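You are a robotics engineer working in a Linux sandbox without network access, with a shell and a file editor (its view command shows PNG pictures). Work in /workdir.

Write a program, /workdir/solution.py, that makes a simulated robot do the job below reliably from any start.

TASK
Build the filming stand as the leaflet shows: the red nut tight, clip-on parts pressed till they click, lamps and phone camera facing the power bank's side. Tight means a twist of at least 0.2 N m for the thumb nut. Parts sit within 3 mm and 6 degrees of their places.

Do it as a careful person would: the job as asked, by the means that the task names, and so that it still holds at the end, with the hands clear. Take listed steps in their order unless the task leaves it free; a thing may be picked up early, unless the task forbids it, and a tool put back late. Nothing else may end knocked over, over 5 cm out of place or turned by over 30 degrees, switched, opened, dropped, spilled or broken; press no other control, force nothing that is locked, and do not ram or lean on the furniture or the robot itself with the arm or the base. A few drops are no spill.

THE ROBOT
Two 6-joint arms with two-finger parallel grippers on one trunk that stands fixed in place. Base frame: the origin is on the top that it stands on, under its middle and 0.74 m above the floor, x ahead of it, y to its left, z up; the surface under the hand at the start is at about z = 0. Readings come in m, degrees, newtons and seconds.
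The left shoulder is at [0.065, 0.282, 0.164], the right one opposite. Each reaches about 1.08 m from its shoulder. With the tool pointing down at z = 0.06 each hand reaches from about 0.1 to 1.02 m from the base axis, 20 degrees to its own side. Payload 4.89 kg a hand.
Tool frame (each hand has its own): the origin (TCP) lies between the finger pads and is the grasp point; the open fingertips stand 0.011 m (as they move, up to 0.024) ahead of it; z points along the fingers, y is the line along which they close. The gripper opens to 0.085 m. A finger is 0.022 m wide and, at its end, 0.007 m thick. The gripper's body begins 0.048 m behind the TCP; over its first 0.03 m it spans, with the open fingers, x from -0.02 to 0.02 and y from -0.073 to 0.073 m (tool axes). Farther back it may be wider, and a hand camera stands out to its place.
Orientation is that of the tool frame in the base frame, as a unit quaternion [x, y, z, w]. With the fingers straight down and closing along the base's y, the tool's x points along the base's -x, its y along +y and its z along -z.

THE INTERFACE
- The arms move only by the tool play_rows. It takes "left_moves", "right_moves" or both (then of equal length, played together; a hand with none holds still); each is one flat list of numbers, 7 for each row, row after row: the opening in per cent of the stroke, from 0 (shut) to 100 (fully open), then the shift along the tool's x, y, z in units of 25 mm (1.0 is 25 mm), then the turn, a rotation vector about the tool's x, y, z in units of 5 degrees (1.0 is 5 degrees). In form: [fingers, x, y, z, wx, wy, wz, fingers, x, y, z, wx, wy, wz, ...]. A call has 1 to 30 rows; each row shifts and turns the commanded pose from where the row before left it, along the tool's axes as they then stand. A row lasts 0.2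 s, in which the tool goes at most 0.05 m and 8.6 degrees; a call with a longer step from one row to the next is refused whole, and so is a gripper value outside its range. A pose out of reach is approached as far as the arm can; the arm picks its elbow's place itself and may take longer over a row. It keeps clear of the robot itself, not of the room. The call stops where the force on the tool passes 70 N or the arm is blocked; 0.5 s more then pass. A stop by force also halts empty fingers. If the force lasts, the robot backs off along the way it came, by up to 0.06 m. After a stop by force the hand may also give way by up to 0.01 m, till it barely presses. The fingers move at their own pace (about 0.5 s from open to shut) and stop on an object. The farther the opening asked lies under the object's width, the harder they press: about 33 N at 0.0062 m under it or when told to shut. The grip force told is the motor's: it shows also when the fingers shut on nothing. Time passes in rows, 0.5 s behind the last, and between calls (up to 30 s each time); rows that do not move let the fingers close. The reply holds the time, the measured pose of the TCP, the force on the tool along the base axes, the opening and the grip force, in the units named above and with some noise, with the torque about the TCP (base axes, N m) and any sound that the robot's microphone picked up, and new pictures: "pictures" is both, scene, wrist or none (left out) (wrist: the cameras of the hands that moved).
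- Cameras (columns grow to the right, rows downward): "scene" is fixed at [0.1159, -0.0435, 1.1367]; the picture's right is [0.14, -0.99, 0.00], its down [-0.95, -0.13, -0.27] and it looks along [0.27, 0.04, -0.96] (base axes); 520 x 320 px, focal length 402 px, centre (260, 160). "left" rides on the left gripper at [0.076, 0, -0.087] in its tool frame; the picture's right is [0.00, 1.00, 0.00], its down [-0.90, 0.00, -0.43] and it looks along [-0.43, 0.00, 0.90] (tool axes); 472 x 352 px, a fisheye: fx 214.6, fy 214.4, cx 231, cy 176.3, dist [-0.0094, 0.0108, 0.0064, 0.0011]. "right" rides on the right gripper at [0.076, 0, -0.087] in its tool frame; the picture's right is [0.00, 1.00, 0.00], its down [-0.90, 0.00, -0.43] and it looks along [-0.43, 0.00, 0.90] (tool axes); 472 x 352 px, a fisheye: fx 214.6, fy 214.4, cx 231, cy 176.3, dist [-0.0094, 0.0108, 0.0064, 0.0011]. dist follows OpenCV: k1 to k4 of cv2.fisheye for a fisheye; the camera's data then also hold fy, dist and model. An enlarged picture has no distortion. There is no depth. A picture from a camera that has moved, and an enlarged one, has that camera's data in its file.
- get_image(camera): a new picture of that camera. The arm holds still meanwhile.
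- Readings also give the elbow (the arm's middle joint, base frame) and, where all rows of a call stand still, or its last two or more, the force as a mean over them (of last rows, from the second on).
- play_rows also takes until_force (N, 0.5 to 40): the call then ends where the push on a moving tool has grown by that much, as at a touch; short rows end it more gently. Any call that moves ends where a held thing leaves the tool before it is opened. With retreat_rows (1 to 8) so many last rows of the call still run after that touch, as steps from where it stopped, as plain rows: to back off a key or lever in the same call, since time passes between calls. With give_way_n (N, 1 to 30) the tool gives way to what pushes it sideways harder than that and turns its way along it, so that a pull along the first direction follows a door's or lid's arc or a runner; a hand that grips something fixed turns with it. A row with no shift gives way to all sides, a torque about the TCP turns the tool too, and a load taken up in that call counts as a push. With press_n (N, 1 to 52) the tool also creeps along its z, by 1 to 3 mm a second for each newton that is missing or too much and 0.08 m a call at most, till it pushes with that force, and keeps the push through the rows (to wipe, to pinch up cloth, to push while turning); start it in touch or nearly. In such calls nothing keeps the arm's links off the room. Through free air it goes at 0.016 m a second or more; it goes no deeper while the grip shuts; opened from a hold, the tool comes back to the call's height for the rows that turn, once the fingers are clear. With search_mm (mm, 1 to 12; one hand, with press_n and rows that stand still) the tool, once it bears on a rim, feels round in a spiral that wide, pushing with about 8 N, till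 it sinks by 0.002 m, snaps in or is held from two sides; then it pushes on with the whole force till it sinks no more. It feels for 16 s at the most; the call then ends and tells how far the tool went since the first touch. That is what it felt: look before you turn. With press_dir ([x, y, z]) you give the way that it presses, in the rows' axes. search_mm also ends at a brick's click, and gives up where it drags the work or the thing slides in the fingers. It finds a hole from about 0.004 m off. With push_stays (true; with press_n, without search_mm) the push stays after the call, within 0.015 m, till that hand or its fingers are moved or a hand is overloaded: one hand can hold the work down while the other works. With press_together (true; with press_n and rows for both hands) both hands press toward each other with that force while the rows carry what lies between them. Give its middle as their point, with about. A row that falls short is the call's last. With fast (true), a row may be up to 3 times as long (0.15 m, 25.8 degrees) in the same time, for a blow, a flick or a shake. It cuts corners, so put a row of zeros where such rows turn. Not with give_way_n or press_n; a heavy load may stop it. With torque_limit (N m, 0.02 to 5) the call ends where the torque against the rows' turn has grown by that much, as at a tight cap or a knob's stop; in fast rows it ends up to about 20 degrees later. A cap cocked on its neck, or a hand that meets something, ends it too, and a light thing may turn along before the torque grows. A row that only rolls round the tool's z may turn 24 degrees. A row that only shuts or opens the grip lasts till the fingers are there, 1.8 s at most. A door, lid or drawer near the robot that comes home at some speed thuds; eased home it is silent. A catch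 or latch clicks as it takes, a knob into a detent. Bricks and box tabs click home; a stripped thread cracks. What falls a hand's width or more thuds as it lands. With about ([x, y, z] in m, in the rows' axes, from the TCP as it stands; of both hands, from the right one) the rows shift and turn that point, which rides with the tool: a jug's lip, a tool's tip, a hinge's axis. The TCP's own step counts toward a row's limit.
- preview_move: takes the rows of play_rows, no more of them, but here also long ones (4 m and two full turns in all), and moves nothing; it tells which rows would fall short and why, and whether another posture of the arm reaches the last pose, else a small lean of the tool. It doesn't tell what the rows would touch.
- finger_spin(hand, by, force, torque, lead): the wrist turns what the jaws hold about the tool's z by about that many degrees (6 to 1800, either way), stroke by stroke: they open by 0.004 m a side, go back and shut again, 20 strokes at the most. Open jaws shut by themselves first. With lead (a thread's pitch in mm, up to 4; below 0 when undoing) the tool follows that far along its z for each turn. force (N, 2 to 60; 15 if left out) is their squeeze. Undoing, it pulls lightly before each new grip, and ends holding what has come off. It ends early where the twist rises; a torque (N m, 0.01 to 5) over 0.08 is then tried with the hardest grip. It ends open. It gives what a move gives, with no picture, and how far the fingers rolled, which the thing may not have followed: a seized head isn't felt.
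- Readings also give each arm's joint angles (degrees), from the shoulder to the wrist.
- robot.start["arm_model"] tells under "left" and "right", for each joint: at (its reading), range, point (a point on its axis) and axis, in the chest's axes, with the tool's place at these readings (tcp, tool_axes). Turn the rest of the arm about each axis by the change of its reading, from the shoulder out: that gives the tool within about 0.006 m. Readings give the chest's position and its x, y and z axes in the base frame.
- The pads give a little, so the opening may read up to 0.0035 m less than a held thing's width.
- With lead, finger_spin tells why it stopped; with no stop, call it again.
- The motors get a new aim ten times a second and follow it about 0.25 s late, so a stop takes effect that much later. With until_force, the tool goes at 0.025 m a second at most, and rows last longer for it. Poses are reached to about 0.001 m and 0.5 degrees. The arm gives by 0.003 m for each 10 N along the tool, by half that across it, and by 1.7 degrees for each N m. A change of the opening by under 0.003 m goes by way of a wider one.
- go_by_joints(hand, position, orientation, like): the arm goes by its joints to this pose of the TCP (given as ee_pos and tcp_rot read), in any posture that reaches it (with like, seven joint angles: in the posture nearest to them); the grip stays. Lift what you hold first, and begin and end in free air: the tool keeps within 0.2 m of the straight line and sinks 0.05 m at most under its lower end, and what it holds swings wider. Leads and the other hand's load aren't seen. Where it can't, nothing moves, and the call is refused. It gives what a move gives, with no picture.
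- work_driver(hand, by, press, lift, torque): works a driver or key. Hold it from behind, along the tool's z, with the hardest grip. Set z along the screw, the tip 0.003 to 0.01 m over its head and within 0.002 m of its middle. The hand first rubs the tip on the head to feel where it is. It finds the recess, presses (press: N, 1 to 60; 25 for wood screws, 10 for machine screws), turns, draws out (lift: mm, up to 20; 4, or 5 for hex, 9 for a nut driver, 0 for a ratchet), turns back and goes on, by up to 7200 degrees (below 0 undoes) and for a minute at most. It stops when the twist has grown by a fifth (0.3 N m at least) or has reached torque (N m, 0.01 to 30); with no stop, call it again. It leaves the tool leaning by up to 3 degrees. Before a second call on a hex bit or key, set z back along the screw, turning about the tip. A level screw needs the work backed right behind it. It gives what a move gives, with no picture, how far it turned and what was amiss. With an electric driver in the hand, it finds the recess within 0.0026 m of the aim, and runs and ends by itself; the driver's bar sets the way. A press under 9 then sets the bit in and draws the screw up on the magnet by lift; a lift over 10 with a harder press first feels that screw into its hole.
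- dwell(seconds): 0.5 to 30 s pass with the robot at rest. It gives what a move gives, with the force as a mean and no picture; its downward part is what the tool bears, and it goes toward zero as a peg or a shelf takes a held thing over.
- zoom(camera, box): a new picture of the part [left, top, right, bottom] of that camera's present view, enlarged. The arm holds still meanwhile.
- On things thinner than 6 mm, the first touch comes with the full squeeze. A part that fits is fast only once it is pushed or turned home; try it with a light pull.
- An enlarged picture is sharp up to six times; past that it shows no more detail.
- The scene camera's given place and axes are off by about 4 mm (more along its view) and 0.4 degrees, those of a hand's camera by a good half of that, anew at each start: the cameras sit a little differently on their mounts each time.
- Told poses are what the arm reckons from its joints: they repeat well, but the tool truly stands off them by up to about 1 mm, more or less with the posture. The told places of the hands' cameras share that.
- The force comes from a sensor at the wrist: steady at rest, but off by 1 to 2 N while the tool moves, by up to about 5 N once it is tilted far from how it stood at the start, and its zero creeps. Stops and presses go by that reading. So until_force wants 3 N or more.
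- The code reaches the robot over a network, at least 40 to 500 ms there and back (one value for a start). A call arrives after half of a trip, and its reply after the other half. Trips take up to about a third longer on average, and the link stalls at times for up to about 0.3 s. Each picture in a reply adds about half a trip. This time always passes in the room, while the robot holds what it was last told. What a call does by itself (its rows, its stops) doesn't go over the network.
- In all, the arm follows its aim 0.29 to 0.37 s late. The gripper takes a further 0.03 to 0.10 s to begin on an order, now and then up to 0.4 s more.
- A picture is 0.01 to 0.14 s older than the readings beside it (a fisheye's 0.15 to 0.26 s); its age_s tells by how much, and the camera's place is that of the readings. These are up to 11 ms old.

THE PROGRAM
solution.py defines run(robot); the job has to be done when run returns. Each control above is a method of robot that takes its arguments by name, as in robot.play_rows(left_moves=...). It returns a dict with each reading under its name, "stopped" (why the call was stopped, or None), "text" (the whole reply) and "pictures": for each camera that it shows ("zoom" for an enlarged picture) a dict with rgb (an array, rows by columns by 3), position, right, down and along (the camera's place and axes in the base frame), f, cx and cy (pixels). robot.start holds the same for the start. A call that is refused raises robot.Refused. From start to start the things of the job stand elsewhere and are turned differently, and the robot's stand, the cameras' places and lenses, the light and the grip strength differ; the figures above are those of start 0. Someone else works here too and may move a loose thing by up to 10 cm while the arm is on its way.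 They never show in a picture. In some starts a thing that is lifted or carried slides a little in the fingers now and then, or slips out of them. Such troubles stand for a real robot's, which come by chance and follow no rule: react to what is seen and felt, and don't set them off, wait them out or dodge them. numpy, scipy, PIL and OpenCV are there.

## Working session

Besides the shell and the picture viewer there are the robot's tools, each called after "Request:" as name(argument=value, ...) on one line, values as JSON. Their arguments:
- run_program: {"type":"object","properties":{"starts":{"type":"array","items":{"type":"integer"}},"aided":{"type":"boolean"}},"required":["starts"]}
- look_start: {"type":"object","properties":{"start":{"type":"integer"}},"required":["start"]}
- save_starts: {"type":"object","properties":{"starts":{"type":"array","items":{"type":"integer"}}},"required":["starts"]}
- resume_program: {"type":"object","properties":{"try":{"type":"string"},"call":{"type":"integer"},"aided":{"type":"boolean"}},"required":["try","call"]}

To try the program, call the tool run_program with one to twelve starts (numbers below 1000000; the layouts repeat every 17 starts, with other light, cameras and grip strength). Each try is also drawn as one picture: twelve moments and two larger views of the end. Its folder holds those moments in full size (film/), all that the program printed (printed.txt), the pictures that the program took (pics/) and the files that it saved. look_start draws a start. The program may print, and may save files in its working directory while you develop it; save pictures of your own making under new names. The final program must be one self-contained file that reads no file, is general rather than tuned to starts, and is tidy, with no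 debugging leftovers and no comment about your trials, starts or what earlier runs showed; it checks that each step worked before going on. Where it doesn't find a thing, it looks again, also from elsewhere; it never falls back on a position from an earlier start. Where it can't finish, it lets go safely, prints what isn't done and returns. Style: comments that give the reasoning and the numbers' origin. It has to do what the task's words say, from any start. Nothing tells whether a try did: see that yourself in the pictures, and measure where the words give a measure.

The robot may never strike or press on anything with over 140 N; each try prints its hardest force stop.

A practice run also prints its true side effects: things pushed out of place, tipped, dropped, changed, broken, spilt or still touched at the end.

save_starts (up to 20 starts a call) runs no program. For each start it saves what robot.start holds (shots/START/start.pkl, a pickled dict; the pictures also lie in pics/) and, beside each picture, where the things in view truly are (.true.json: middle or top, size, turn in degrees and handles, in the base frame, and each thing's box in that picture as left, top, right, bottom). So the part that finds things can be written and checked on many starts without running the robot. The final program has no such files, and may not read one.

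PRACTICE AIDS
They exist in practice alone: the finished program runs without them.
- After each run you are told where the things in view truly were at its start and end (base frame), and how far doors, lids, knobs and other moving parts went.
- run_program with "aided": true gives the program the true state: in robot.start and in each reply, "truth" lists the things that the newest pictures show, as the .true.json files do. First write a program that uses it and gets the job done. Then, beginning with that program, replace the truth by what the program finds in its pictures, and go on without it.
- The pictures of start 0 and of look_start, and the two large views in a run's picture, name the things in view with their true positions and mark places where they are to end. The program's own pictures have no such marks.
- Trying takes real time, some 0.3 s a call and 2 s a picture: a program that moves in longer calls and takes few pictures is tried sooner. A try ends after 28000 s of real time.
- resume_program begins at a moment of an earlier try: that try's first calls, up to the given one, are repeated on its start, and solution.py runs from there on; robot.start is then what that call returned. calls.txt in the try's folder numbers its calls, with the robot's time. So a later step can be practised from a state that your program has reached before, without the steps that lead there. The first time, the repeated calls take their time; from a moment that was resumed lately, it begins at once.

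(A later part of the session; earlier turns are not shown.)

```bash
cd /workdir && cat dev/p1_geom.py dev/p2_shape.py
```

```text
import functools
import itertools

import cv2
import numpy as np
from scipy.spatial.distance import cdist
from scipy.spatial.transform import Rotation

MM = 0.001
DEG = np.pi / 180
HANDS = ("left", "right")


class Trouble(Exception):
    """A step did not work out; the text says what was seen or felt."""


# ----------------------------------------------------------------------------
# Poses: 4 x 4 matrices
# ----------------------------------------------------------------------------

def pose(at=(0, 0, 0), turn=(0, 0, 0)):
    """The pose with this origin and this rotation vector."""
    T = np.eye(4)
    T[:3, :3] = cv2.Rodrigues(np.array(turn, float))[0]
    T[:3, 3] = at
    return T


def flat(x, y, z=0.0, yaw=0.0):
    return pose((x, y, z), (0, 0, yaw))


def inv(T):
    out = np.eye(4)
    out[:3, :3] = T[:3, :3].T
    out[:3, 3] = -T[:3, :3].T @ T[:3, 3]
    return out


def apply(T, points):
    return np.asarray(points, float) @ T[:3, :3].T + T[:3, 3]


def moved(T, by):
    """T shifted along the base axes."""
    return pose(by) @ T


def raised(T, by):
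    return moved(T, (0, 0, by))


def turn_of(T):
    return Rotation.from_matrix(T[:3, :3]).as_rotvec()


def yaw_of(T):
    return np.arctan2(T[1, 0], T[0, 0])


def lean_of(T):
    """The angle between a pose's z and the vertical."""
    return np.arccos(np.clip(T[2, 2], -1, 1))


def apart(A, B):
    """Distance and angle between two poses."""
    return np.linalg.norm(A[:3, 3] - B[:3, 3]), np.linalg.norm(turn_of(inv(A) @ B))


def between(A, B, s):
    T = A @ pose(turn=s * turn_of(inv(A) @ B))
    T[:3, 3] = (1 - s) * A[:3, 3] + s * B[:3, 3]
    return T


def unit(v):
    return v / np.maximum(np.linalg.norm(v, axis=-1, keepdims=True), 1e-12)


def tool_down(at, yaw=0.0, tilt=0.0):
    """A tool pose with the fingers down. At yaw 0 the camera is on the -x side;
    a tilt swings the fingers away from the camera, about the closing line."""
    return pose(at, (0, 0, yaw)) @ pose(turn=(0, np.pi - tilt, 0))


# ----------------------------------------------------------------------------
# Shapes: unions of boxes and upright round solids, given in mm
# ----------------------------------------------------------------------------

def box(x0, x1, y0, y1, z0, z1, tint, bevel=0.6):
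    return dict(lo=np.array([x0, y0, z0]) * MM, hi=np.array([x1, y1, z1]) * MM,
                tint=tint, bevel=bevel * MM, radii=None)


def disc(x, y, radius, z0, z1, tint, top=None):
    """A cylinder, or a cone's frustum if the top radius is given."""
    top = radius if top is None else top
    r = min(radius, top)
    solid = box(x - r, x + r, y - r, y + r, z0, z1, tint, 0)
    solid["radii"] = (radius * MM, top * MM)
    return solid


def frame(x, y, outer, inner, z0, z1, tint):
    """Four walls round a rectangular hole; the sizes are half widths."""
    (ox, oy), (ix, iy) = outer, inner
    return [box(x - ox, x + ox, y - oy, y - iy, z0, z1, tint, 0.3),
            box(x - ox, x + ox, y + iy, y + oy, z0, z1, tint, 0.3),
            box(x - ox, x - ix, y - iy, y + iy, z0, z1, tint, 0.3),
            box(x + ix, x + ox, y - iy, y + iy, z0, z1, tint, 0.3)]


def bore(x, y, radius, z, up=1):
    """The rim of a round hole in a level face that looks up (1) or down (-1)."""
    return np.array([x, y, z]) * MM, radius * MM, up


class Shape:
    """What a thing hides, what it bumps into and which edges it shows."""

    def __init__(self, solids, bores=(), spacing=1.5):
        self.solids, self.bores, self.spacing = solids, bores, spacing * MM
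        self.lo = np.array([s["lo"] for s in solids])
        self.hi = np.array([s["hi"] for s in solids])
        self.round = np.array([s["radii"] is not None for s in solids])
        self.mid, self.half = (self.lo + self.hi) / 2, (self.hi - self.lo) / 2
        self.low, self.high = self.lo.min(0), self.hi.max(0)
        self.centre = (self.low + self.high) / 2
        self.reach = np.linalg.norm(self.high - self.centre)
        self.sharp = None

    def distance(self, points):
        """Signed distance of points (own frame) from the surface."""
        d = points[:, None] - self.mid
        q = np.abs(d) - self.half
        if self.round.any():
            ring = np.hypot(d[:, self.round, 0], d[:, self.round, 1]) - self.half[self.round, 0]
            q[:, self.round, 0], q[:, self.round, 1] = ring, -1.0
        return (np.linalg.norm(np.maximum(q, 0), axis=2) + np.minimum(q.max(2), 0)).min(1)

    def first_hit(self, eye, points, shrink=0.25 * MM):
        """For each line from the eye to a point (own frame): the share of it that
        lies before the first solid (inf if it meets none), and that solid."""
        d = (points - eye)[:, None]
        d = np.where(np.abs(d) < 1e-9, 1e-9, d)
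        a, b = (self.lo + shrink - eye) / d, (self.hi - shrink - eye) / d
        enter, leave = np.minimum(a, b), np.maximum(a, b)
        if self.round.any():
            o = (eye - self.mid[self.round])[:, :2]
            dd = (d[..., :2] ** 2).sum(2)
            near = -(d[..., :2] * o).sum(2) / dd
            room = near ** 2 - ((o ** 2).sum(1) - (self.half[self.round, 0] - shrink) ** 2) / dd
            span = np.where(room > 0, np.sqrt(np.abs(room)), -1e3)
            enter[:, self.round, :2] = (near - span)[..., None]
            leave[:, self.round, :2] = (near + span)[..., None]
        enter, leave = enter.max(2), leave.min(2)
        enter = np.where((enter < leave) & (leave > 0), enter, np.inf)
        return enter.min(1), enter.argmin(1)

    def hides(self, eye, points, shrink=0.25 * MM):
        return self.first_hit(eye, points, shrink)[0] < 1

    def _sharp_edges(self):
        """Points on the outward edges, each with its two faces' normals and its bevel."""
        rows = []
        for s in self.solids:
            mid, half = (s["lo"] + s["hi"]) / 2, (s["hi"] - s["lo"]) / 2
            if s["radii"] is None:
                for k, a, b in itertools.product(range(3), (-1, 1), (-1, 1)):
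                    along, n1, n2 = np.eye(3)[k], a * np.eye(3)[k - 1], b * np.eye(3)[k - 2]
                    count = int(2 * half[k] / self.spacing)
                    for t in (np.arange(count) - (count - 1) / 2) * self.spacing:
                        rows.append([*(mid + (n1 + n2) * half + t * along), *n1, *n2, s["bevel"]])
            else:
                for radius, up in zip(s["radii"], (-1, 1)):
                    for n in self._circle(radius):
                        rows.append([*(mid + radius * n + (0, 0, up * half[2])), *n, 0, 0, up, 0])
        rows = np.array(rows)
        # An edge is real where the three quarters round it are empty.
        p, n1, n2 = rows[:, :3], rows[:, 3:6], rows[:, 6:9]
        step = 0.2 * MM
        real = np.all([self.distance(p + step * (a * n1 + b * n2)) > 0
                       for a, b in ((1, 1), (1, -1), (-1, 1))], axis=0)
        rims = [[*(mid + radius * n), *-n, 0, 0, up, 0]
                for mid, radius, up in self.bores for n in self._circle(radius)]
        return np.vstack([rows[real]] + rims)

    def _circle(self, radius):
        angles = np.linspace(0, 2 * np.pi, max(8, int(2 * np.pi * radius / self.spacing)), endpoint=False)
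        return np.stack([np.cos(angles), np.sin(angles), 0 * angles], axis=1)

    def edges(self, eye):
        """The edge points seen from the eye (own frame): places, tangents and
        whether each is an outline rather than a crease between two seen faces."""
        if self.sharp is None:
            self.sharp = self._sharp_edges()
        p, n1, n2, bevel = np.split(self.sharp, [3, 6, 9], axis=1)
        sight = unit(eye - p)
        c1, c2 = (sight * n1).sum(1, keepdims=True), (sight * n2).sum(1, keepdims=True)
        outline = c1 * c2 < 0
        # On a rounded edge the outline lies where the sight line grazes it.
        graze = unit(np.abs(c2) * n1 + np.abs(c1) * n2)
        p = p + bevel * (np.where(outline, graze, unit(n1 + n2)) - n1 - n2)
        probe = self.sharp[:, :3] + 0.1 * MM * (n1 + n2)
        facing = np.maximum(c1, c2)[:, 0] > 0.03
        found = [(p[facing], np.cross(n1, n2)[facing], outline[facing, 0], probe[facing])]
        for s in self.solids:
            if s["radii"] is None:
                continue
            mid = (s["lo"] + s["hi"]) / 2
            (r0, r1), height = s["radii"], s["hi"][2] - s["lo"][2]
            off = eye - (mid[0], mid[1], s["lo"][2])
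            cosine = (r0 + (r1 - r0) * off[2] / height) / max(np.hypot(off[0], off[1]), 1e-9)
            count = int(height / self.spacing)
            if abs(cosine) >= 1 or not count:
                continue
            share = ((np.arange(count) + 0.5) / count)[:, None]
            for way in (-1, 1):
                angle = np.arctan2(off[1], off[0]) + way * np.arccos(cosine)
                n = np.array([np.cos(angle), np.sin(angle), 0])
                line = (r1 - r0) * n + (0, 0, height)
                q = eye - off + r0 * n + share * line
                found.append((q, np.tile(unit(line), (count, 1)), np.ones(count, bool), q + 0.1 * MM * n))
        p, tangent, outline, probe = (np.concatenate(column) for column in zip(*found))
        seen = ~self.hides(eye, probe, shrink=0.0)
        return p[seen], tangent[seen], outline[seen]

    def skin(self, spacing):
        """Points spread over the surface."""
        points = []
        for s in self.solids:
            axes = [np.linspace(a, b, max(2, int((b - a) / spacing) + 2)) for a, b in zip(s["lo"], s["hi"])]
            grid = np.stack(np.meshgrid(*axes), -1).reshape(-1, 3)
            grid = grid[((grid == s["lo"]) | (grid == s["hi"])).any(1)]
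            if s["radii"] is not None:
                mid = (s["lo"] + s["hi"])[:2] / 2
                d = grid[:, :2] - mid
                grid[:, :2] = mid + unit(d) * np.abs(d).max(1, keepdims=True)
            points.append(grid)
        points = np.vstack(points)
        return points[self.distance(points) > -0.1 * MM]
```

```bash
cd /workdir && cat dev/p3_view.py
```

```text
# ----------------------------------------------------------------------------
# Pictures, and fitting a shape's edges to them
# ----------------------------------------------------------------------------

def camera_pose(picture):
    axes = np.array([picture["right"], picture["down"], picture["along"]]).T
    return pose(picture["position"], Rotation.from_matrix(axes).as_rotvec())


class View:
    """One enlarged (hence undistorted) picture with its camera."""

    def __init__(self, picture, camera, mounts, screens=()):
        self.rgb, self.camera, self.mounts = picture["rgb"], camera, mounts
        self.told = camera_pose(picture)
        self.f = picture["f"]
        self.centre = np.array([picture["cx"], picture["cy"]]) - 0.5
        self.size = np.array(self.rgb.shape[1::-1])
        # (shape, pose) pairs of the robot that may stand in the way
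        self.screens = list(screens)
        # The gamma lifts the creases of the near-black parts out of the grain.
        self.soft = cv2.GaussianBlur((self.rgb.astype(np.float32) / 255) ** 0.6, (0, 0), 0.8)

    @property
    def T(self):
        return self.told @ self.mounts[self.camera]

    @property
    def eye(self):
        return self.T[:3, 3]

    def project(self, points, T=None):
        local = apply(inv(self.T if T is None else T), points)
        return local[..., :2] / np.maximum(local[..., 2:], 1e-3) * self.f + self.centre

    def inside(self, pixels, border=2):
        return ((pixels > border) & (pixels < self.size - 1 - border)).all(-1)

    def blocked(self, points, others=(), shrink=-1.0 * MM):
        """Which points the robot or the other things hide."""
        hidden = np.zeros(len(points), bool)
        sight = unit(points - self.eye)
        for shape, T in self.screens + list(others):
            to = apply(T, shape.centre) - self.eye
            near = ~hidden & (to @ to - (sight @ to) ** 2 < (shape.reach + 0.002) ** 2)
            if near.any():
                back = inv(T)
                hidden[near] = shape.hides(apply(back, self.eye), apply(back, points[near]), shrink)
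        return hidden


def sample(image, pixels):
    """Bilinear values of an image at an array of pixel places."""
    flat_pixels = np.clip(pixels.reshape(-1, 2), -10, 4000).astype(np.float32)
    count = len(flat_pixels)
    padded = np.zeros((count // 512 + 1, 512, 2), np.float32)
    padded.reshape(-1, 2)[:count] = flat_pixels
    values = cv2.remap(image, padded, None, cv2.INTER_LINEAR, borderMode=cv2.BORDER_REPLICATE)
    return values.reshape(-1, *image.shape[2:])[:count].reshape(*pixels.shape[:-1], *image.shape[2:])


class Trace:
    """A shape's visible edge points in one view, and how strong an edge the
    picture shows at each distance across them."""

    def __init__(self, view, shape, T, others, span):
        self.view = view
        local, tangent, outline = shape.edges(apply(inv(T), view.eye))
        points = apply(T, local)
        pixels = view.project(points)
        along = view.project(points + MM * tangent @ T[:3, :3].T) - pixels
        self.scale = view.f / np.linalg.norm(apply(T, shape.centre) - view.eye)  # pixels per m
        length = np.linalg.norm(along, axis=1) / (self.scale * MM)
        keep = view.inside(pixels) & (length > 0.3)
        self.framed = int(keep.sum())
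        keep[keep] = ~view.blocked(points[keep], others)
        self.local, self.points, self.pixels = local[keep], points[keep], pixels[keep]
        self.outline = outline[keep]
        along = unit(along[keep])
        self.normal = along[:, ::-1] * (1, -1)
        # Foreshortened edges and creases say less than outlines seen square on.
        self.weight = np.minimum(length[keep], 1) * np.where(self.outline, 1.0, 0.5)
        self.radius = int(np.clip(span * self.scale, 3, 90)) + 1
        across = np.arange(-self.radius - 1, self.radius + 2)[None, :, None] * self.normal[:, None]
        run = min(2.0, 0.6 * MM * self.scale)
        profile = sum(sample(view.soft, (self.pixels + k * run * along)[:, None] + across)
                      for k in (-1, 0, 1)) / 3
        self.slope = np.linalg.norm(profile[:, 2:] - profile[:, :-2], axis=2) / 2

    def pull(self, motions):
        """Pixels across each edge for a unit of each motion (6-vectors: shift, turn about the origin)."""
        columns = [self.view.project(self.points + 1e-4 * (m[:3] + np.cross(m[3:], self.points))) - self.pixels
                   for m in motions]
        return np.stack([(c * self.normal).sum(1) / 1e-4 for c in columns], axis=1)

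    def merit(self):
        """0 to 1 at each distance: a clear edge counts no more than a fair one, and
        only near the crest of its slope, so that a soft shadow counts little."""
        floor = np.median(self.slope, axis=1, keepdims=True) if self.radius > 8 else 0.0
        crest = cv2.dilate(self.slope, np.ones((1, 5), np.uint8))
        rise = np.maximum(self.slope - floor, 0)
        return rise / (rise + FAIR_EDGE) * (self.slope / (crest + 1e-9)) ** 2

    def nearest(self, width):
        """The distance to the most likely edge about each point, and its merit."""
        s = self.slope
        crest = np.zeros(s.shape, bool)
        crest[:, 1:-1] = (s[:, 1:-1] >= s[:, :-2]) & (s[:, 1:-1] > s[:, 2:])
        offsets = np.arange(-self.radius, self.radius + 1)
        k = np.clip((crest * np.sqrt(s) * np.exp(-0.5 * (offsets / width) ** 2)).argmax(1), 1, len(offsets) - 2)
        rows = np.arange(len(s))
        a, b, c = s[rows, k - 1], s[rows, k], s[rows, k + 1]
        shift = np.clip(0.5 * (a - c) / np.minimum(a - 2 * b + c, -1e-9), -0.5, 0.5)
        return offsets[k] + shift, crest[rows, k] * b ** 2 / (b ** 2 + FAIR_EDGE ** 2)


# The grain's slope is about 0.004 of full scale a pixel, a faint crease's 0.015.
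FAIR_EDGE = 0.012


def freedoms(axes, **spans):
    """Motions along (x, y, z) and about (rx, ry, rz) the axes of a pose, each
    with how far it is searched."""
    motions = []
    for name in spans:
        axis = axes[:3, "xyz".index(name[-1])]
        motions.append([*axis, 0, 0, 0] if len(name) == 1 else [*np.cross(axes[:3, 3], axis), *axis])
    return np.array(motions), np.array(list(spans.values()), float)


def nudge(T, motion, pivot):
    """T after a motion, taken as a true turn about the pivot."""
    shift = motion[:3] + np.cross(motion[3:], pivot)
    return pose(pivot + shift, motion[3:]) @ pose(-pivot) @ T


class Fit:
    """The pose at which a shape's edges lie on those of the pictures.

    The first three freedoms are searched on a grid, then all are refined by
    robust least squares. score is the share of the outline that lies on an
    edge, seen the share of the shape's edge points that were in plain view."""

    def __init__(self, shape, T, views, free, others=(), search=True):
        self.shape, self.T, self.views, self.others = shape, T, views, others
        self.motions, self.spans = free
        self.gone = np.zeros(len(self.spans))
        corners = apply(T, list(itertools.product(*zip(shape.low, shape.high))))
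        # How far a unit of each motion moves the shape's farthest corner
        self.lever = np.array([np.linalg.norm(m[:3] + np.cross(m[3:], corners), axis=1).max()
                               for m in self.motions])
        self.score = self.seen = 0.0
        self.traces = []
        if search:
            spans = self.spans[:3]
            while (spans * self.lever[:3]).max() > 1.2 * MM:
                spans = self._search(spans)
        for width in (1.2, 0.8, 0.5, 0.4):
            self._refine(width * MM)

    def _trace(self, span):
        traces = [Trace(view, self.shape, self.T, self.others, span) for view in self.views]
        self.traces = [t for t in traces if len(t.points) > 5]
        return self.traces

    def _step(self, amounts):
        self.gone += amounts
        self.T = nudge(self.T, amounts @ self.motions, apply(self.T, self.shape.centre))

    def _search(self, spans):
        lengths = spans * self.lever[:3]
        cell = max(lengths.max() / 7, 0.4 * MM)
        axes = [np.linspace(-s, s, 2 * int(np.ceil(n / cell)) + 1) for s, n in zip(spans, lengths)]
        grid = np.stack(np.meshgrid(*axes), -1).reshape(-1, len(spans))
        total = -0.02 * (((grid + self.gone[:3]) / self.spans[:3]) ** 2).mean(1)
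        traces = self._trace(np.linalg.norm(lengths))
        for trace in traces:
            blur = max(0.6 * cell * trace.scale, 0.7)
            merit = cv2.dilate(trace.merit(), np.ones((1, 2 * int(blur * 0.7) + 1), np.uint8))
            merit = cv2.GaussianBlur(merit, (2 * int(2 * blur) + 1, 1), 0.6 * blur)
            rows = np.arange(0, len(merit), len(merit) // 250 + 1)
            at = np.rint(grid @ trace.pull(self.motions[:3])[rows].T).astype(int) + trace.radius
            hits = merit[rows, np.clip(at, 0, 2 * trace.radius)]
            total += hits @ trace.weight[rows] / trace.weight[rows].sum() / len(traces)
        self._step(np.pad(grid[total.argmax()], (0, len(self.spans) - len(spans))))
        return np.minimum(spans, 2.0 * cell / self.lever[:3])

    def _refine(self, width):
        # The spans serve as a weak prior, which holds what the pictures can't tell.
        stiff = np.diag(1 / self.spans ** 2)
        rows, gaps, weights, widths = [], [], [], []
        for trace in self._trace(3 * width):
            tolerance = max(width * trace.scale, 0.9)
            trace.gap, trace.sure = trace.nearest(tolerance)
            rows.append(trace.pull(self.motions) / trace.scale)
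            gaps.append(trace.gap / trace.scale)
            weights.append(trace.sure * trace.weight)
            widths.append(np.full(len(trace.gap), tolerance / trace.scale))
        if not rows:
            self.score = self.seen = 0.0
            return
        J, gap, weight, width = (np.concatenate(c) for c in (rows, gaps, weights, widths))
        step = np.zeros(len(self.spans))
        for _ in range(4):
            # Neighbouring points share their errors, so each counts as good to 3 widths only.
            w = weight / (1 + ((gap - J @ step) / width) ** 2) ** 2 / (3 * width) ** 2
            normal = J.T @ (w[:, None] * J) + stiff
            step = np.linalg.solve(normal, J.T @ (w * gap) - stiff @ self.gone)
        self._step(step)
        self.doubt = np.sqrt(np.diag(np.linalg.inv(normal)))
        full = np.concatenate([t.weight for t in self.traces])
        self.score = float((weight * np.exp(-0.5 * ((gap - J @ step) / width) ** 2)).sum() / full.sum())
        self.seen = max(len(t.points) / len(self.shape.edges(apply(inv(self.T), t.view.eye))[0])
                        for t in self.traces)
```

```bash
cd /workdir && cat dev/p4_kin.py dev/p5_parts.py
```

```text
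# ----------------------------------------------------------------------------
# The arm's kinematics and its outline
# ----------------------------------------------------------------------------

class Linkage:
    """Closed-form kinematics of one arm, elbow up, with the lengths that the
    robot's arm model gives. The left arm is the right one's mirror image."""

    def __init__(self, start, hand):
        model = start["arm_model"][hand]
        point = np.array(model["point"])
        across = np.array(model["axis"][1])
        self.mirror = np.array([1.0, -1.0 if hand == "left" else 1.0, 1.0])
        self.base = point[0] + start["chest position"]

        def in_plane(v):
            return np.linalg.norm(v - (v @ across) * across)

        self.upper = in_plane(point[3] - point[1])
        self.fore = in_plane(point[4] - point[3])
        self.offset = abs((point[5] - point[0]) @ across)
        self.wrist = abs((point[6] - point[5]) @ model["axis"][5])
        self.tool = abs((np.array(model["tcp"]) - point[5]) @ model["axis"][6])
        self.limits = np.delete(np.array(model["range"]), 2, axis=0) * DEG

    def joints(self, T):
        """The six joint angles for a tool pose, or None where it is out of reach."""
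        x, z = T[:3, 0] * self.mirror, T[:3, 2] * self.mirror
        w = (T[:3, 3] - self.base) * self.mirror - self.tool * z
        radius = np.hypot(w[0], w[1])
        # Within 2 cm of the dead cylinder round the base the first joint races.
        if radius < self.offset + 0.02:
            return None
        swing = np.arctan2(w[1], w[0]) - np.arcsin(self.offset / radius)
        out = np.array([np.cos(swing), np.sin(swing), 0])
        side = np.array([-out[1], out[0], 0])
        z_out, z_side = z @ out, z @ side
        pitch = np.arctan2(-z_out, -z[2])
        link = np.cos(pitch) * out - np.array([0, 0, np.sin(pitch)])
        r, h = w @ out - self.wrist * np.cos(pitch), w[2] + self.wrist * np.sin(pitch)
        bend = (r * r + h * h - self.upper ** 2 - self.fore ** 2) / (2 * self.upper * self.fore)
        if abs(bend) > 0.98 or abs(z_side) > 0.95:
            return None
        elbow = np.arccos(bend)
        lift = np.arctan2(r, h) - np.arctan2(self.fore * np.sin(elbow), self.upper + self.fore * bend)
        roll = np.arctan2(-np.cross(link, x) @ z, -link @ x)
        q = np.array([swing, lift, elbow, lift + elbow - pitch, np.arccos(z_side), roll])
        inside = (q > self.limits[:, 0] + 3 * DEG) & (q < self.limits[:, 1] - 3 * DEG)
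        return q if inside.all() else None

    def forward(self, q):
        """The tool pose and the links as capsules (end, end, radius). The radii
        are those of the arm's housings as the scene camera shows them."""
        up = np.array([0, 0, 1.0])
        out = np.array([np.cos(q[0]), np.sin(q[0]), 0])
        side = np.array([-out[1], out[0], 0])
        elbow = self.upper * (np.sin(q[1]) * out + np.cos(q[1]) * up)
        wrist = elbow + self.fore * (np.sin(q[1] + q[2]) * out + np.cos(q[1] + q[2]) * up)
        pitch = q[1] + q[2] - q[3]
        link = np.cos(pitch) * out - np.sin(pitch) * up
        z = np.cos(q[4]) * side - np.sin(q[4]) * (np.sin(pitch) * out + np.cos(pitch) * up)
        x = -np.cos(q[5]) * link - np.sin(q[5]) * np.cross(z, link)
        knuckle = wrist + self.offset * side
        centre = knuckle + self.wrist * link
        ends = np.array([
            (-0.15 * up, 0.02 * up), (0.04 * side, 0.158 * side),
            (0.138 * side, elbow + 0.138 * side), (elbow + 0.02 * side, elbow + 0.15 * side),
            (elbow + 0.007 * side, wrist + 0.007 * side), (wrist - 0.013 * side, knuckle),
            (knuckle - 0.015 * link, centre), (centre - 0.02 * z, centre + 0.1 * z)])
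        radii = np.array([0.064, 0.062, 0.052, 0.06, 0.042, 0.043, 0.043, 0.043])
        T = np.eye(4)
        x, z = x * self.mirror, z * self.mirror
        T[:3, :3] = np.array([x, np.cross(z, x), z]).T
        T[:3, 3] = (centre + self.tool * z * self.mirror) * self.mirror + self.base
        return T, ends * self.mirror + self.base, radii


# ----------------------------------------------------------------------------
# The kit. Sizes are in mm, measured in close-ups of the parts. Each part's frame
# has z up from its underside and its front (the power bank's side) towards -y.
# ----------------------------------------------------------------------------

def both_sides(x0, x1, *rest):
    return [box(-x1, -x0, *rest), box(x0, x1, *rest)]


SHAPES = {
    "foot": Shape([box(-85, 85, -68, 68, 0, 16, "dark", 1.0)]
                  + frame(0, 30, (16.7, 16.7), (10.6, 10.6), 16, 40, "dark")
                  + frame(0, -36, (51, 27), (47.1, 23.2), 16, 23, "dark"), spacing=2.5),
    "power bank": Shape([box(-46, 46, -22, 22, 0, 22, "yellow", 2.0)]),
    "column": Shape([box(-10, 10, -10, 10, 0, 102, "metal"), box(-18, 18, -18, 18, 102, 106, "metal"),
                     box(-7, 7, -7, 7, 106, 113, "metal", 1.2), disc(0, 0, 3.9, 113, 127, "metal")]),
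    "bar": Shape(both_sides(7.3, 150, -28, 28, 0, 8, "dark", 0.4)
                 + [box(-7.3, 7.3, -28, 6.7, 0, 8, "dark", 0.4), box(-7.3, 7.3, 21.3, 28, 0, 8, "dark", 0.4),
                    box(-20, 20, -20, -14, 8, 18, "metal", 1.2), disc(60, 15, 4, 8, 19, "metal")]
                 + both_sides(114, 130, -2, 6, 8, 18, "metal", 1.2), spacing=2.0),
    "nut": Shape([disc(0, 0, 13.3, 0, 10.6, "red")], [bore(0, 0, 4.1, 10.6), bore(0, 0, 4.1, 0, -1)], 1.0),
    "cradle": Shape([box(-36, 36, -10, 10, 0, 15, "dark"), box(-36, 36, -10, -4.3, 15, 31, "dark"),
                     box(-36, 36, 4.3, 10, 15, 31, "dark")]),
    "microphone": Shape([disc(0, 0, 12.8, 0, 12.6, "dark"), disc(0, 0, 7.85, 12.6, 56, "metal"),
                         disc(0, 0, 7.95, 56, 73, "dark"), disc(0, 0, 7.95, 73, 75, "dark", 6)], spacing=1.2),
    "lamp": Shape([box(-17, 17, -13, 13, 0, 12, "dark"), box(-27, 27, -13, 13, 12, 66, "dark"),
                   box(-27, 27, -20.6, -13, 12, 16.5, "dark")]
                  + both_sides(23.7, 27, -17.2, -13, 16.5, 60.3, "dark")
                  + both_sides(19.1, 27, -20.6, -17.2, 16.5, 60.3, "dark")),
    "windshield": Shape([disc(0, 0, 15.9, 0, 28.5, "green"), disc(0, 0, 15.9, 28.5, 35, "green", 13.3),
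                         disc(0, 0, 13.3, 35, 40, "green", 6.5)], [bore(0, 0, 9, 0, -1)], 1.2),
    "blue filter": Shape([box(-23, 23, -1.5, 1.5, 0, 68, "blue", 0.5)]),
    "orange filter": Shape([box(-23, 23, -1.5, 1.5, 0, 68, "orange", 0.5)]),
    "phone": Shape([box(-68, 68, -4, 4, 0, 66, "purple", 1.5)]),
    "block": Shape([box(-120, 120, -50, 50, 0, 10, "wood")]
                   + frame(-35, 29, (75, 11), (68.7, 4.8), 10, 26, "wood")
                   + frame(-79.5, -31, (30.5, 8), (24, 2.3), 10, 26, "wood")
                   + frame(2.5, -31, (30.5, 8), (24, 2.3), 10, 26, "wood")
                   + frame(91.5, 0, (19, 19), (11, 11), 10, 28, "wood"), spacing=3.0),
    "bar rest": Shape(both_sides(84, 96, -35, 35, 0, 12, "wood") + [box(-84, 84, -6, 6, 0, 6, "wood")], spacing=2.0),
    "leaflet": Shape([box(-210, 210, 0, 322, -3, 0, "paper")], spacing=5.0),
}

# Left and right are as the leaflet shows them, from the power bank's side.
NAMES = [name for name in SHAPES if name != "lamp"] + ["left lamp", "right lamp"]

# The robot's middle post with its plate, and the pole that leans back from it
POST = [(Shape([disc(0, 0, 48, 0, 90, "dark"), box(-115, 75, -28, 28, 88, 112, "dark")]), np.eye(4)),
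        (Shape([disc(0, 0, 18, 0, 950, "dark")]), pose((-0.004, 0, 0.1), (0, -13.2 * DEG, 0)))]

STROKE = 0.085


def fingertip(opening):
    """How far the fingertips stand ahead of the TCP: 11 mm when open, more as
    the 57.5 mm links, 37 mm out and 44 mm forward when open, swing in."""
    out = 0.037 - (STROKE - opening) / 2
    return 0.011 + np.sqrt(0.0575 ** 2 - out ** 2) - 0.044


@functools.cache
def gripper(width):
    """The gripper at an opening in whole mm (tool frame, from pictures by the
    other hand): its shape, and points on it to test for collisions."""
    y, tip = width / 2, fingertip(width * MM) / MM
    finger = [(11, y, y + 7.5, tip - 37.5, tip), (8, y + 7.5, y + 13.5, tip - 38, tip - 6),
              (15, y + 1, y + 22, tip - 52, tip - 37.5), (12, y + 18, y + 33, tip - 60, tip - 42),
              (12, (y + 18 + 52) / 2, (y + 33 + 69) / 2, -72, tip - 56), (12, 42, 69, -92, -64),
              (20, (y + 7) / 2, max(y + 10, 21), -66, tip - 50)]
    fingers = [box(-x, x, *sorted((way * a, way * b)), z0, z1, "dark")
               for x, a, b, z0, z1 in finger for way in (-1, 1)]
    body = [box(-20, 20, -24, 24, -66, -48, "dark"), box(-20, 20, -42, 42, -97, -66, "dark"),
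            disc(0, 0, 38, -165, -95, "dark"), box(-56, -30, -15, 15, -123, -82, "dark")]
    camera = [box(38, 70, -5, 5, -126, -100, "dark"), box(62, 100, -15, 15, -118, -82, "dark")]
    points = np.vstack([Shape(fingers[:4]).skin(0.005), Shape(fingers[4:] + body + camera).skin(0.014)])
    return Shape(fingers + body), points


class Thing:
    """Something on the table. T is where it was last seen or put (None if unknown)."""

    def __init__(self, name):
        self.name = name
        self.kind = "lamp" if name.endswith("lamp") else name
        self.shape = SHAPES[self.kind]
        self.skin = self.shape.skin(0.006)
        self.T = None
        self.mounted = False
```

```bash
cd /workdir && cat dev/p6_arm.py dev/p7_eyes.py dev/x_survey.py dev/build.sh
```

```text
# ----------------------------------------------------------------------------
# Moving one arm
# ----------------------------------------------------------------------------

class Dropped(Trouble):
    """The held part has left the fingers."""


class Arm:
    """One arm: its readings, what it holds, and its moves."""

    def __init__(self, robot, hand):
        self.robot, self.hand = robot, hand
        self.linkage = Linkage(robot.start, hand)
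        self.read(robot.start)
        self.aim = self.T      # the commanded pose, as far as it is known
        self.order = STROKE    # the commanded opening
        self.load = None       # the Thing in the fingers
        self.hold = None       # its pose in the tool frame
        self.width = 0.0       # the opening at which it was gripped

    def read(self, reply):
        self.reply = reply
        self.T = pose(reply[self.hand + "_ee_pos"],
                      Rotation.from_quat(reply[self.hand + "_tcp_rot"]).as_rotvec())
        self.opening = reply[self.hand + "_opening"]
        self.force = np.array(reply[self.hand + "_wrist_force"])

    def rows(self, poses):
        """Rows that lead from the commanded pose through these poses."""
        rows, at = [], self.aim
        for T in poses:
            step = inv(at) @ T
            rows.append([100 * self.order / STROKE, *step[:3, 3] / 0.025, *turn_of(step) / (5 * DEG)])
            at = T
        return rows

    def play(self, rows, **options):
        moves = {self.hand + "_moves": [float(v) for row in rows for v in row]}
        self.read(self.robot.play_rows(**moves, **options))
        self.check_load()
        return self.reply

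    def check_load(self):
        # Fingers that were told to shut go on shutting once the part is gone.
        gone = "left the" in (self.reply["stopped"] or "")
        if self.load and (gone or self.opening < 0.4 * self.width):
            raise Dropped(f"the {self.load.name} slipped out of the fingers")

    def follow(self, poses, step=0.04, settle=2, **options):
        """Go through the poses along straight lines. Still rows at the end let the
        arm, which lags by 0.3 s, come to rest. Returns why it stopped, if it did."""
        path, at = [], self.aim
        for T in poses:
            distance, angle = apart(at, T)
            count = max(1, int(np.ceil(max(distance / step, angle / (8 * DEG)))))
            path += [between(at, T, k / count) for k in range(1, count + 1)]
            at = T
        far = apart(self.aim, at)[0] > 0.02 or len(path) > 5
        path += [at] * settle
        while path:
            # The arm lags, so a call that ends in mid-path would leave a wrong reading.
            stopped = self.play(self.rows(path[:30]), **options)["stopped"]
            self.aim, path = path[:30][-1], path[30:]
            if stopped:
                self.aim = self.T
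                return stopped
        if far:
            self.aim = self.T
        return None

    def go(self, poses, step=0.04, settle=2):
        """A move through free air, which has to arrive."""
        stopped = self.follow(poses, step, settle)
        distance, angle = apart(self.T, poses[-1])
        if stopped or distance > 0.008 or angle > 4 * DEG:
            self.aim = self.T
            raise Trouble(f"the {self.hand} arm fell short by {distance / MM:.0f} mm ({stopped})")

    def home_in(self, goal, point, tolerance):
        """Bring a point of the tool frame over its place at the goal. The joints
        stick on steps under 1 mm, so each correction goes by way of a small hop."""
        self.go([goal], step=0.01, settle=1)
        for _ in range(6):
            error = apply(goal, point) - apply(self.T, point)
            if np.hypot(*error[:2]) < tolerance:
                return
            target = moved(self.aim, 0.6 * error)
            self.follow([moved(target, (0.0015, 0.0015, 0.003)), target], settle=2)

    def set_fingers(self, opening):
        self.order = float(np.clip(opening, 0, STROKE))
        self.play(self.rows([self.aim]))

    def reaches(self, poses):
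        """Whether the robot itself sees no hindrance on a path (30 rows at most)."""
        picks = np.unique(np.linspace(0, len(poses) - 1, 30).round().astype(int))
        moves = [float(v) for row in self.rows([poses[k] for k in picks]) for v in row]
        return "fall short" not in self.robot.preview_move(**{self.hand + "_moves": moves})["text"]


# ----------------------------------------------------------------------------
# Keeping clear: of the things, the table, the post and the other arm
# ----------------------------------------------------------------------------

LINK_GAP = 0.008    # kept round the links, whose outline is known to about 5 mm
TRAVEL_GAP = 0.018  # kept round the gripper and its load in transit, where corners are cut
# How many balls stand for each link: base, shoulder, upper arm, elbow, forearm, three of the wrist
BALLS = (4, 4, 12, 4, 13, 6, 5, 5)
LINK_OF_BALL = np.repeat(np.arange(len(BALLS)), BALLS)
SHARE_OF_BALL = np.concatenate([np.linspace(0, 1, n) for n in BALLS])[:, None]


def ball_gap(a, b):
    """The least gap between two sets of balls (rows of x, y, z, radius)."""
    return (cdist(a[:, :3], b[:, :3]) - a[:, 3:] - b[:, 3]).min()


class Posture:
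    """An arm with its tool at a pose: balls along the links, and points on the
    gripper and on its load. q is None where the pose is out of reach."""

    def __init__(self, arm, T, opening, load=None, hold=None, q=None):
        self.T = T
        self.q = arm.linkage.joints(T) if q is None else q
        if self.q is None:
            return
        _, ends, radii = arm.linkage.forward(self.q)
        ends = ends[LINK_OF_BALL]
        self.links = np.column_stack([ends[:, 0] + SHARE_OF_BALL * (ends[:, 1] - ends[:, 0]), radii[LINK_OF_BALL]])
        self.hand = apply(T, gripper(round(opening / MM))[1])
        self.cargo = apply(T @ hold, load.skin) if load else np.zeros((0, 3))
        points = np.vstack([self.hand[::7], self.cargo[::7]])
        self.tool = np.column_stack([points, np.full(len(points), 0.006)])
        self.balls = np.vstack([self.links, self.tool])


def shape_gap(shape, T, points, radii=0.0, within=0.05):
    """The least gap between a shape and points or balls; no more than 'within' is told."""
    local = apply(inv(T), points)
    radii = np.broadcast_to(radii, len(points))
    near = (np.abs(local - shape.centre) - (shape.high - shape.centre)).max(1) - radii < within
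    return min(within, (shape.distance(local[near]) - radii[near]).min()) if near.any() else within


class Room:
    """Both arms and all things, and ways for an arm to go between them."""

    def __init__(self, robot):
        self.robot = robot
        self.arms = {hand: Arm(robot, hand) for hand in HANDS}
        self.things = {name: Thing(name) for name in NAMES}

    def other(self, arm):
        return self.arms["left" if arm.hand == "right" else "right"]

    def standing(self, *skip):
        """(shape, pose) of each thing whose place is known, but for the held and these."""
        away = list(skip) + [arm.load for arm in self.arms.values()]
        return [(t.shape, t.T) for t in self.things.values() if t.T is not None and t not in away]

    def posture(self, arm, T=None):
        """The arm as it stands, or with its tool at T."""
        q = np.delete(arm.reply[arm.hand + "_joint angles"], 2) * DEG if T is None else None
        opening = arm.width if arm.load else max(arm.opening, arm.order)
        return Posture(arm, arm.T if T is None else T, opening, arm.load, arm.hold, q)

    def gap(self, arm, posture, things, cargo=True):
        """The gap round the gripper (and its load, if that counts); negative where
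        it or a link would touch anything but the other arm's moving links."""
        if posture.q is None:
            return -1.0
        links = posture.links
        moving, wrist = links[LINK_OF_BALL > 0], links[LINK_OF_BALL > 4]
        base = self.other(arm).linkage.base
        other_base = np.array([[base[0], base[1], z, 0.066] for z in (0, 0.06, 0.12, 0.18)])
        fixed = np.vstack([links[LINK_OF_BALL < 3], other_base])
        # The wall stands behind the leaflet, and other furniture beyond the table's ends.
        reach = posture.balls
        if (min(ball_gap(np.vstack([wrist, posture.tool]), fixed), (moving[:, 2] - moving[:, 3]).min()) < LINK_GAP
                or ball_gap(posture.tool, links[LINK_OF_BALL == 4]) < 0
                or (reach[:, 0] + reach[:, 3]).max() > 0.76 or (abs(reach[:, 1]) + reach[:, 3]).max() > 0.78):
            return -1.0
        points = np.vstack([posture.hand, posture.cargo]) if cargo else posture.hand
        least = min(0.05, points[:, 2].min())
        for shape, T in things + POST:
            to = apply(T, shape.centre)
            if (np.linalg.norm(moving[:, :3] - to, axis=1) - moving[:, 3]).min() < shape.reach + LINK_GAP:
                if shape_gap(shape, T, moving[:, :3], moving[:, 3], LINK_GAP) < LINK_GAP:
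                    return -1.0
            if np.linalg.norm(to - posture.T[:3, 3]) < shape.reach + 0.25:
                least = min(least, shape_gap(shape, T, points, within=least))
                if least <= 0:
                    return -1.0
        return least

    def sweep(self, arm, start, end):
        """Poses from start to end with the joints turning evenly, which keeps them
        within their ranges and bows the path round the arm's base."""
        a, b = arm.linkage.joints(start), arm.linkage.joints(end)
        if a is None or b is None:
            return None
        count = int(max(apart(start, end)[0] / 0.03, np.abs(b - a).max() / (7 * DEG))) + 1
        poses = []
        for s in np.linspace(0, 1, count + 1):
            T = arm.linkage.forward(a + s * (b - a))[0]
            T[2, 3] = (1 - s) * start[2, 3] + s * end[2, 3]
            poses.append(T)
        return poses

    def routes(self, arm, goal):
        """Clear paths to the goal, the lowest first: up, across and down, either
        directly or by way of the open space before the arm."""
        start, things = arm.T, self.standing()
        low = min(start[2, 3], goal[2, 3])

        def upright(T, height):
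            return [raised(T, dz) for dz in np.linspace(0, max(height - T[2, 3], 0), 6)[1:]]

        def clear(poses, need):
            return all(self.gap(arm, self.posture(arm, T), things) >= need for T in poses)

        for roundabout, height in itertools.product((False, True), np.arange(low, 0.56, 0.03)):
            up, down = upright(start, height), upright(goal, height)[::-1] + [goal]
            stops = [up[-1], down[0]]
            if roundabout:
                q = arm.linkage.joints(up[-1])
                if q is None:
                    continue
                stops.insert(1, self.pose_by_base(arm, 20 * DEG, 0.36, height, q[5]))
            legs = [self.sweep(arm, a, b) for a, b in zip(stops, stops[1:])]
            if None in legs:
                continue
            across = sum(legs, [])
            if clear(across[::2] + across[-1:], TRAVEL_GAP) and clear(up + down, 0.5 * MM):
                # A repeated pose is a still row, which keeps the corner from being cut.
                yield up[-1:] * 2 + across[1:] + down[:1] + [goal], up + across + down

    @staticmethod
    def pose_by_base(arm, swing, out, height, roll):
        """The tool pointing down, with the arm swung inwards and its wrist rolled so far."""
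        link = arm.linkage
        local = apply(flat(0, 0, 0, swing), (out, link.offset, 0)) * link.mirror
        return tool_down((*(link.base + local)[:2], height), (swing - roll) * link.mirror[1])

    def parks(self, arm, balls, things):
        """Poses at which the arm is out of the way of these balls, outermost first."""
        roll = np.clip(arm.reply[arm.hand + "_joint angles"][6], -160, 160) * DEG
        for height, out, swing in itertools.product((0.45, 0.62), (0.4, 0.26), (-20, 0, -45, 20, 45, 70)):
            T = self.pose_by_base(arm, swing * DEG, out, height, roll)
            posture = self.posture(arm, T)
            if self.gap(arm, posture, things) > TRAVEL_GAP and ball_gap(posture.balls, balls) > 0.025:
                yield T

    def make_way(self, arm, postures):
        """Park the other arm if it is in the way of these postures; False if it can't be."""
        other, balls = self.other(arm), np.vstack([p.balls for p in postures])
        if ball_gap(self.posture(other).balls, balls) > 0.025:
            return True
        here = self.posture(arm).balls
        for park in self.parks(other, balls, self.standing()):
            for path, checked in itertools.islice(self.routes(other, park), 1):
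                if all(ball_gap(self.posture(other, T).balls, here) > 0.02 for T in checked):
                    other.go(path)
                    return True
        return False

    def travel(self, arm, goal, then=()):
        """Take the tool to the goal. 'then' holds the poses that come after it,
        for which the other arm has to make way as well."""
        for path, checked in itertools.islice(self.routes(arm, goal), 0, None, 2):
            postures = [self.posture(arm, T) for T in checked[::2] + [goal] + list(then)]
            if self.make_way(arm, [p for p in postures if p.q is not None]) and arm.reaches(path + list(then)):
                arm.go(path, step=0.035 if arm.load else 0.045)
                return
        raise Trouble(f"the {arm.hand} arm finds no clear way to {np.round(goal[:3, 3], 2)}")


# ----------------------------------------------------------------------------
# Taking pictures
# ----------------------------------------------------------------------------

class Eyes:
    """The three cameras. mounts holds each one's true pose in its told frame."""

    def __init__(self, room):
        self.room, self.robot = room, room.robot
        pictures = self.robot.start["pictures"]
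        self.lenses = pictures
        self.mounts = {camera: np.eye(4) for camera in pictures}
        self.in_tool = {hand: inv(arm.T) @ camera_pose(pictures[hand]) for hand, arm in room.arms.items()}

    def screens(self):
        """The robot's own parts, as shapes that may hide something."""
        screens = list(POST)
        for arm in self.room.arms.values():
            screens.append((gripper(round(min(arm.opening, STROKE) / MM))[0], arm.T))
            _, ends, radii = arm.linkage.forward(self.room.posture(arm).q)
            for (a, b), radius in zip(ends, radii / MM + 4):
                z = unit(b - a)
                turn = unit(np.cross((0, 0, 1), z) + (1e-9, 0, 0)) * np.arccos(np.clip(z[2], -1, 1))
                length = np.linalg.norm(b - a) / MM
                # The last link ends at the gripper; its end must not swallow the hand's camera.
                beyond = 0 if np.linalg.norm(b - arm.T[:3, 3]) < 0.16 else radius
                screens.append((Shape([disc(0, 0, radius, -radius, length + beyond, "dark")]), pose(a, turn)))
        return screens

    def take(self, camera, window):
        picture = self.robot.zoom(camera=camera, box=[int(round(v)) for v in window])["pictures"]["zoom"]
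        return View(picture, camera, self.mounts, self.screens())

    def raw_pixels(self, camera, points):
        """Where points lie in a camera's whole picture; the hands' fisheyes are
        equidistant to within 1 per cent, which is enough to frame a part."""
        lens = self.lenses[camera]
        T = camera_pose(lens) if camera == "scene" else self.room.arms[camera].T @ self.in_tool[camera]
        local = apply(inv(T), points)
        off = np.hypot(local[:, :1], local[:, 1:2])
        radius = off / local[:, 2:] if camera == "scene" else np.arctan2(off, local[:, 2:])
        return unit(local[:, :2]) * radius * lens["f"] + (lens["cx"], lens["cy"])

    def close_up(self, camera, points, border=6):
        """An enlarged picture that frames the points."""
        size = np.array(self.lenses[camera]["rgb"].shape[1::-1])
        pixels = self.raw_pixels(camera, np.asarray(points))
        low, high = np.clip(pixels.min(0) - border, 0, size), np.clip(pixels.max(0) + border, 0, size)
        # Past six times there is no more detail; past 50 degrees a flat picture is too stretched.
        half = np.clip((high - low) / 2, size.min() / 10, size / 2 if camera == "scene" else 130)
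        middle = np.clip((low + high) / 2, half, size - half)
        return self.take(camera, [*(middle - half), *(middle + half)])


def run(robot):
    import pickle
    room=Room(robot); eyes=Eyes(room); out=[]
    def keep(v): out.append(dict(rgb=v.rgb,camera=v.camera,told=v.told,f=v.f,centre=v.centre,arms={h:a.reply for h,a in room.arms.items()}))
    def grid(x0,x1,y0,y1): return [(x,y,0.03) for x in np.linspace(x0,x1,3) for y in np.linspace(y0,y1,3)]
    for h,a in room.arms.items():
        s=1 if h=='left' else -1
        a.go([raised(a.T,0.40-a.T[2,3]),tool_down((0.48,s*0.30,0.46),0,-15*DEG)])
    for h,a in room.arms.items():
        s=1 if h=='left' else -1
        keep(eyes.take(h,[31,5,261,235])); keep(eyes.take(h,[201,5,431,235]))
    for g in (grid(.05,.75,0.0,.55),grid(.05,.75,-.55,0.0)): keep(eyes.close_up('scene',g))
    for h,a in room.arms.items():
        s=1 if h=='left' else -1
        room.travel(a,tool_down((0.36,s*0.03,0.44),0,-15*DEG))
        keep(eyes.take(h,[31,5,261,235])); keep(eyes.take(h,[201,5,431,235]))
        room.travel(a,tool_down((0.48,s*0.30,0.46),0,-15*DEG))
    for o in out:
        for r in o['arms'].values(): r.pop('pictures',None)
    pickle.dump(out,open('survey.pkl','wb'))
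#!/bin/bash
# build.sh [extra.py]: lib.py = parts; solution.py = parts + extra
cd /workdir; cat dev/p[0-9]*.py > dev/lib.py; cat dev/lib.py "$@" > solution.py
```

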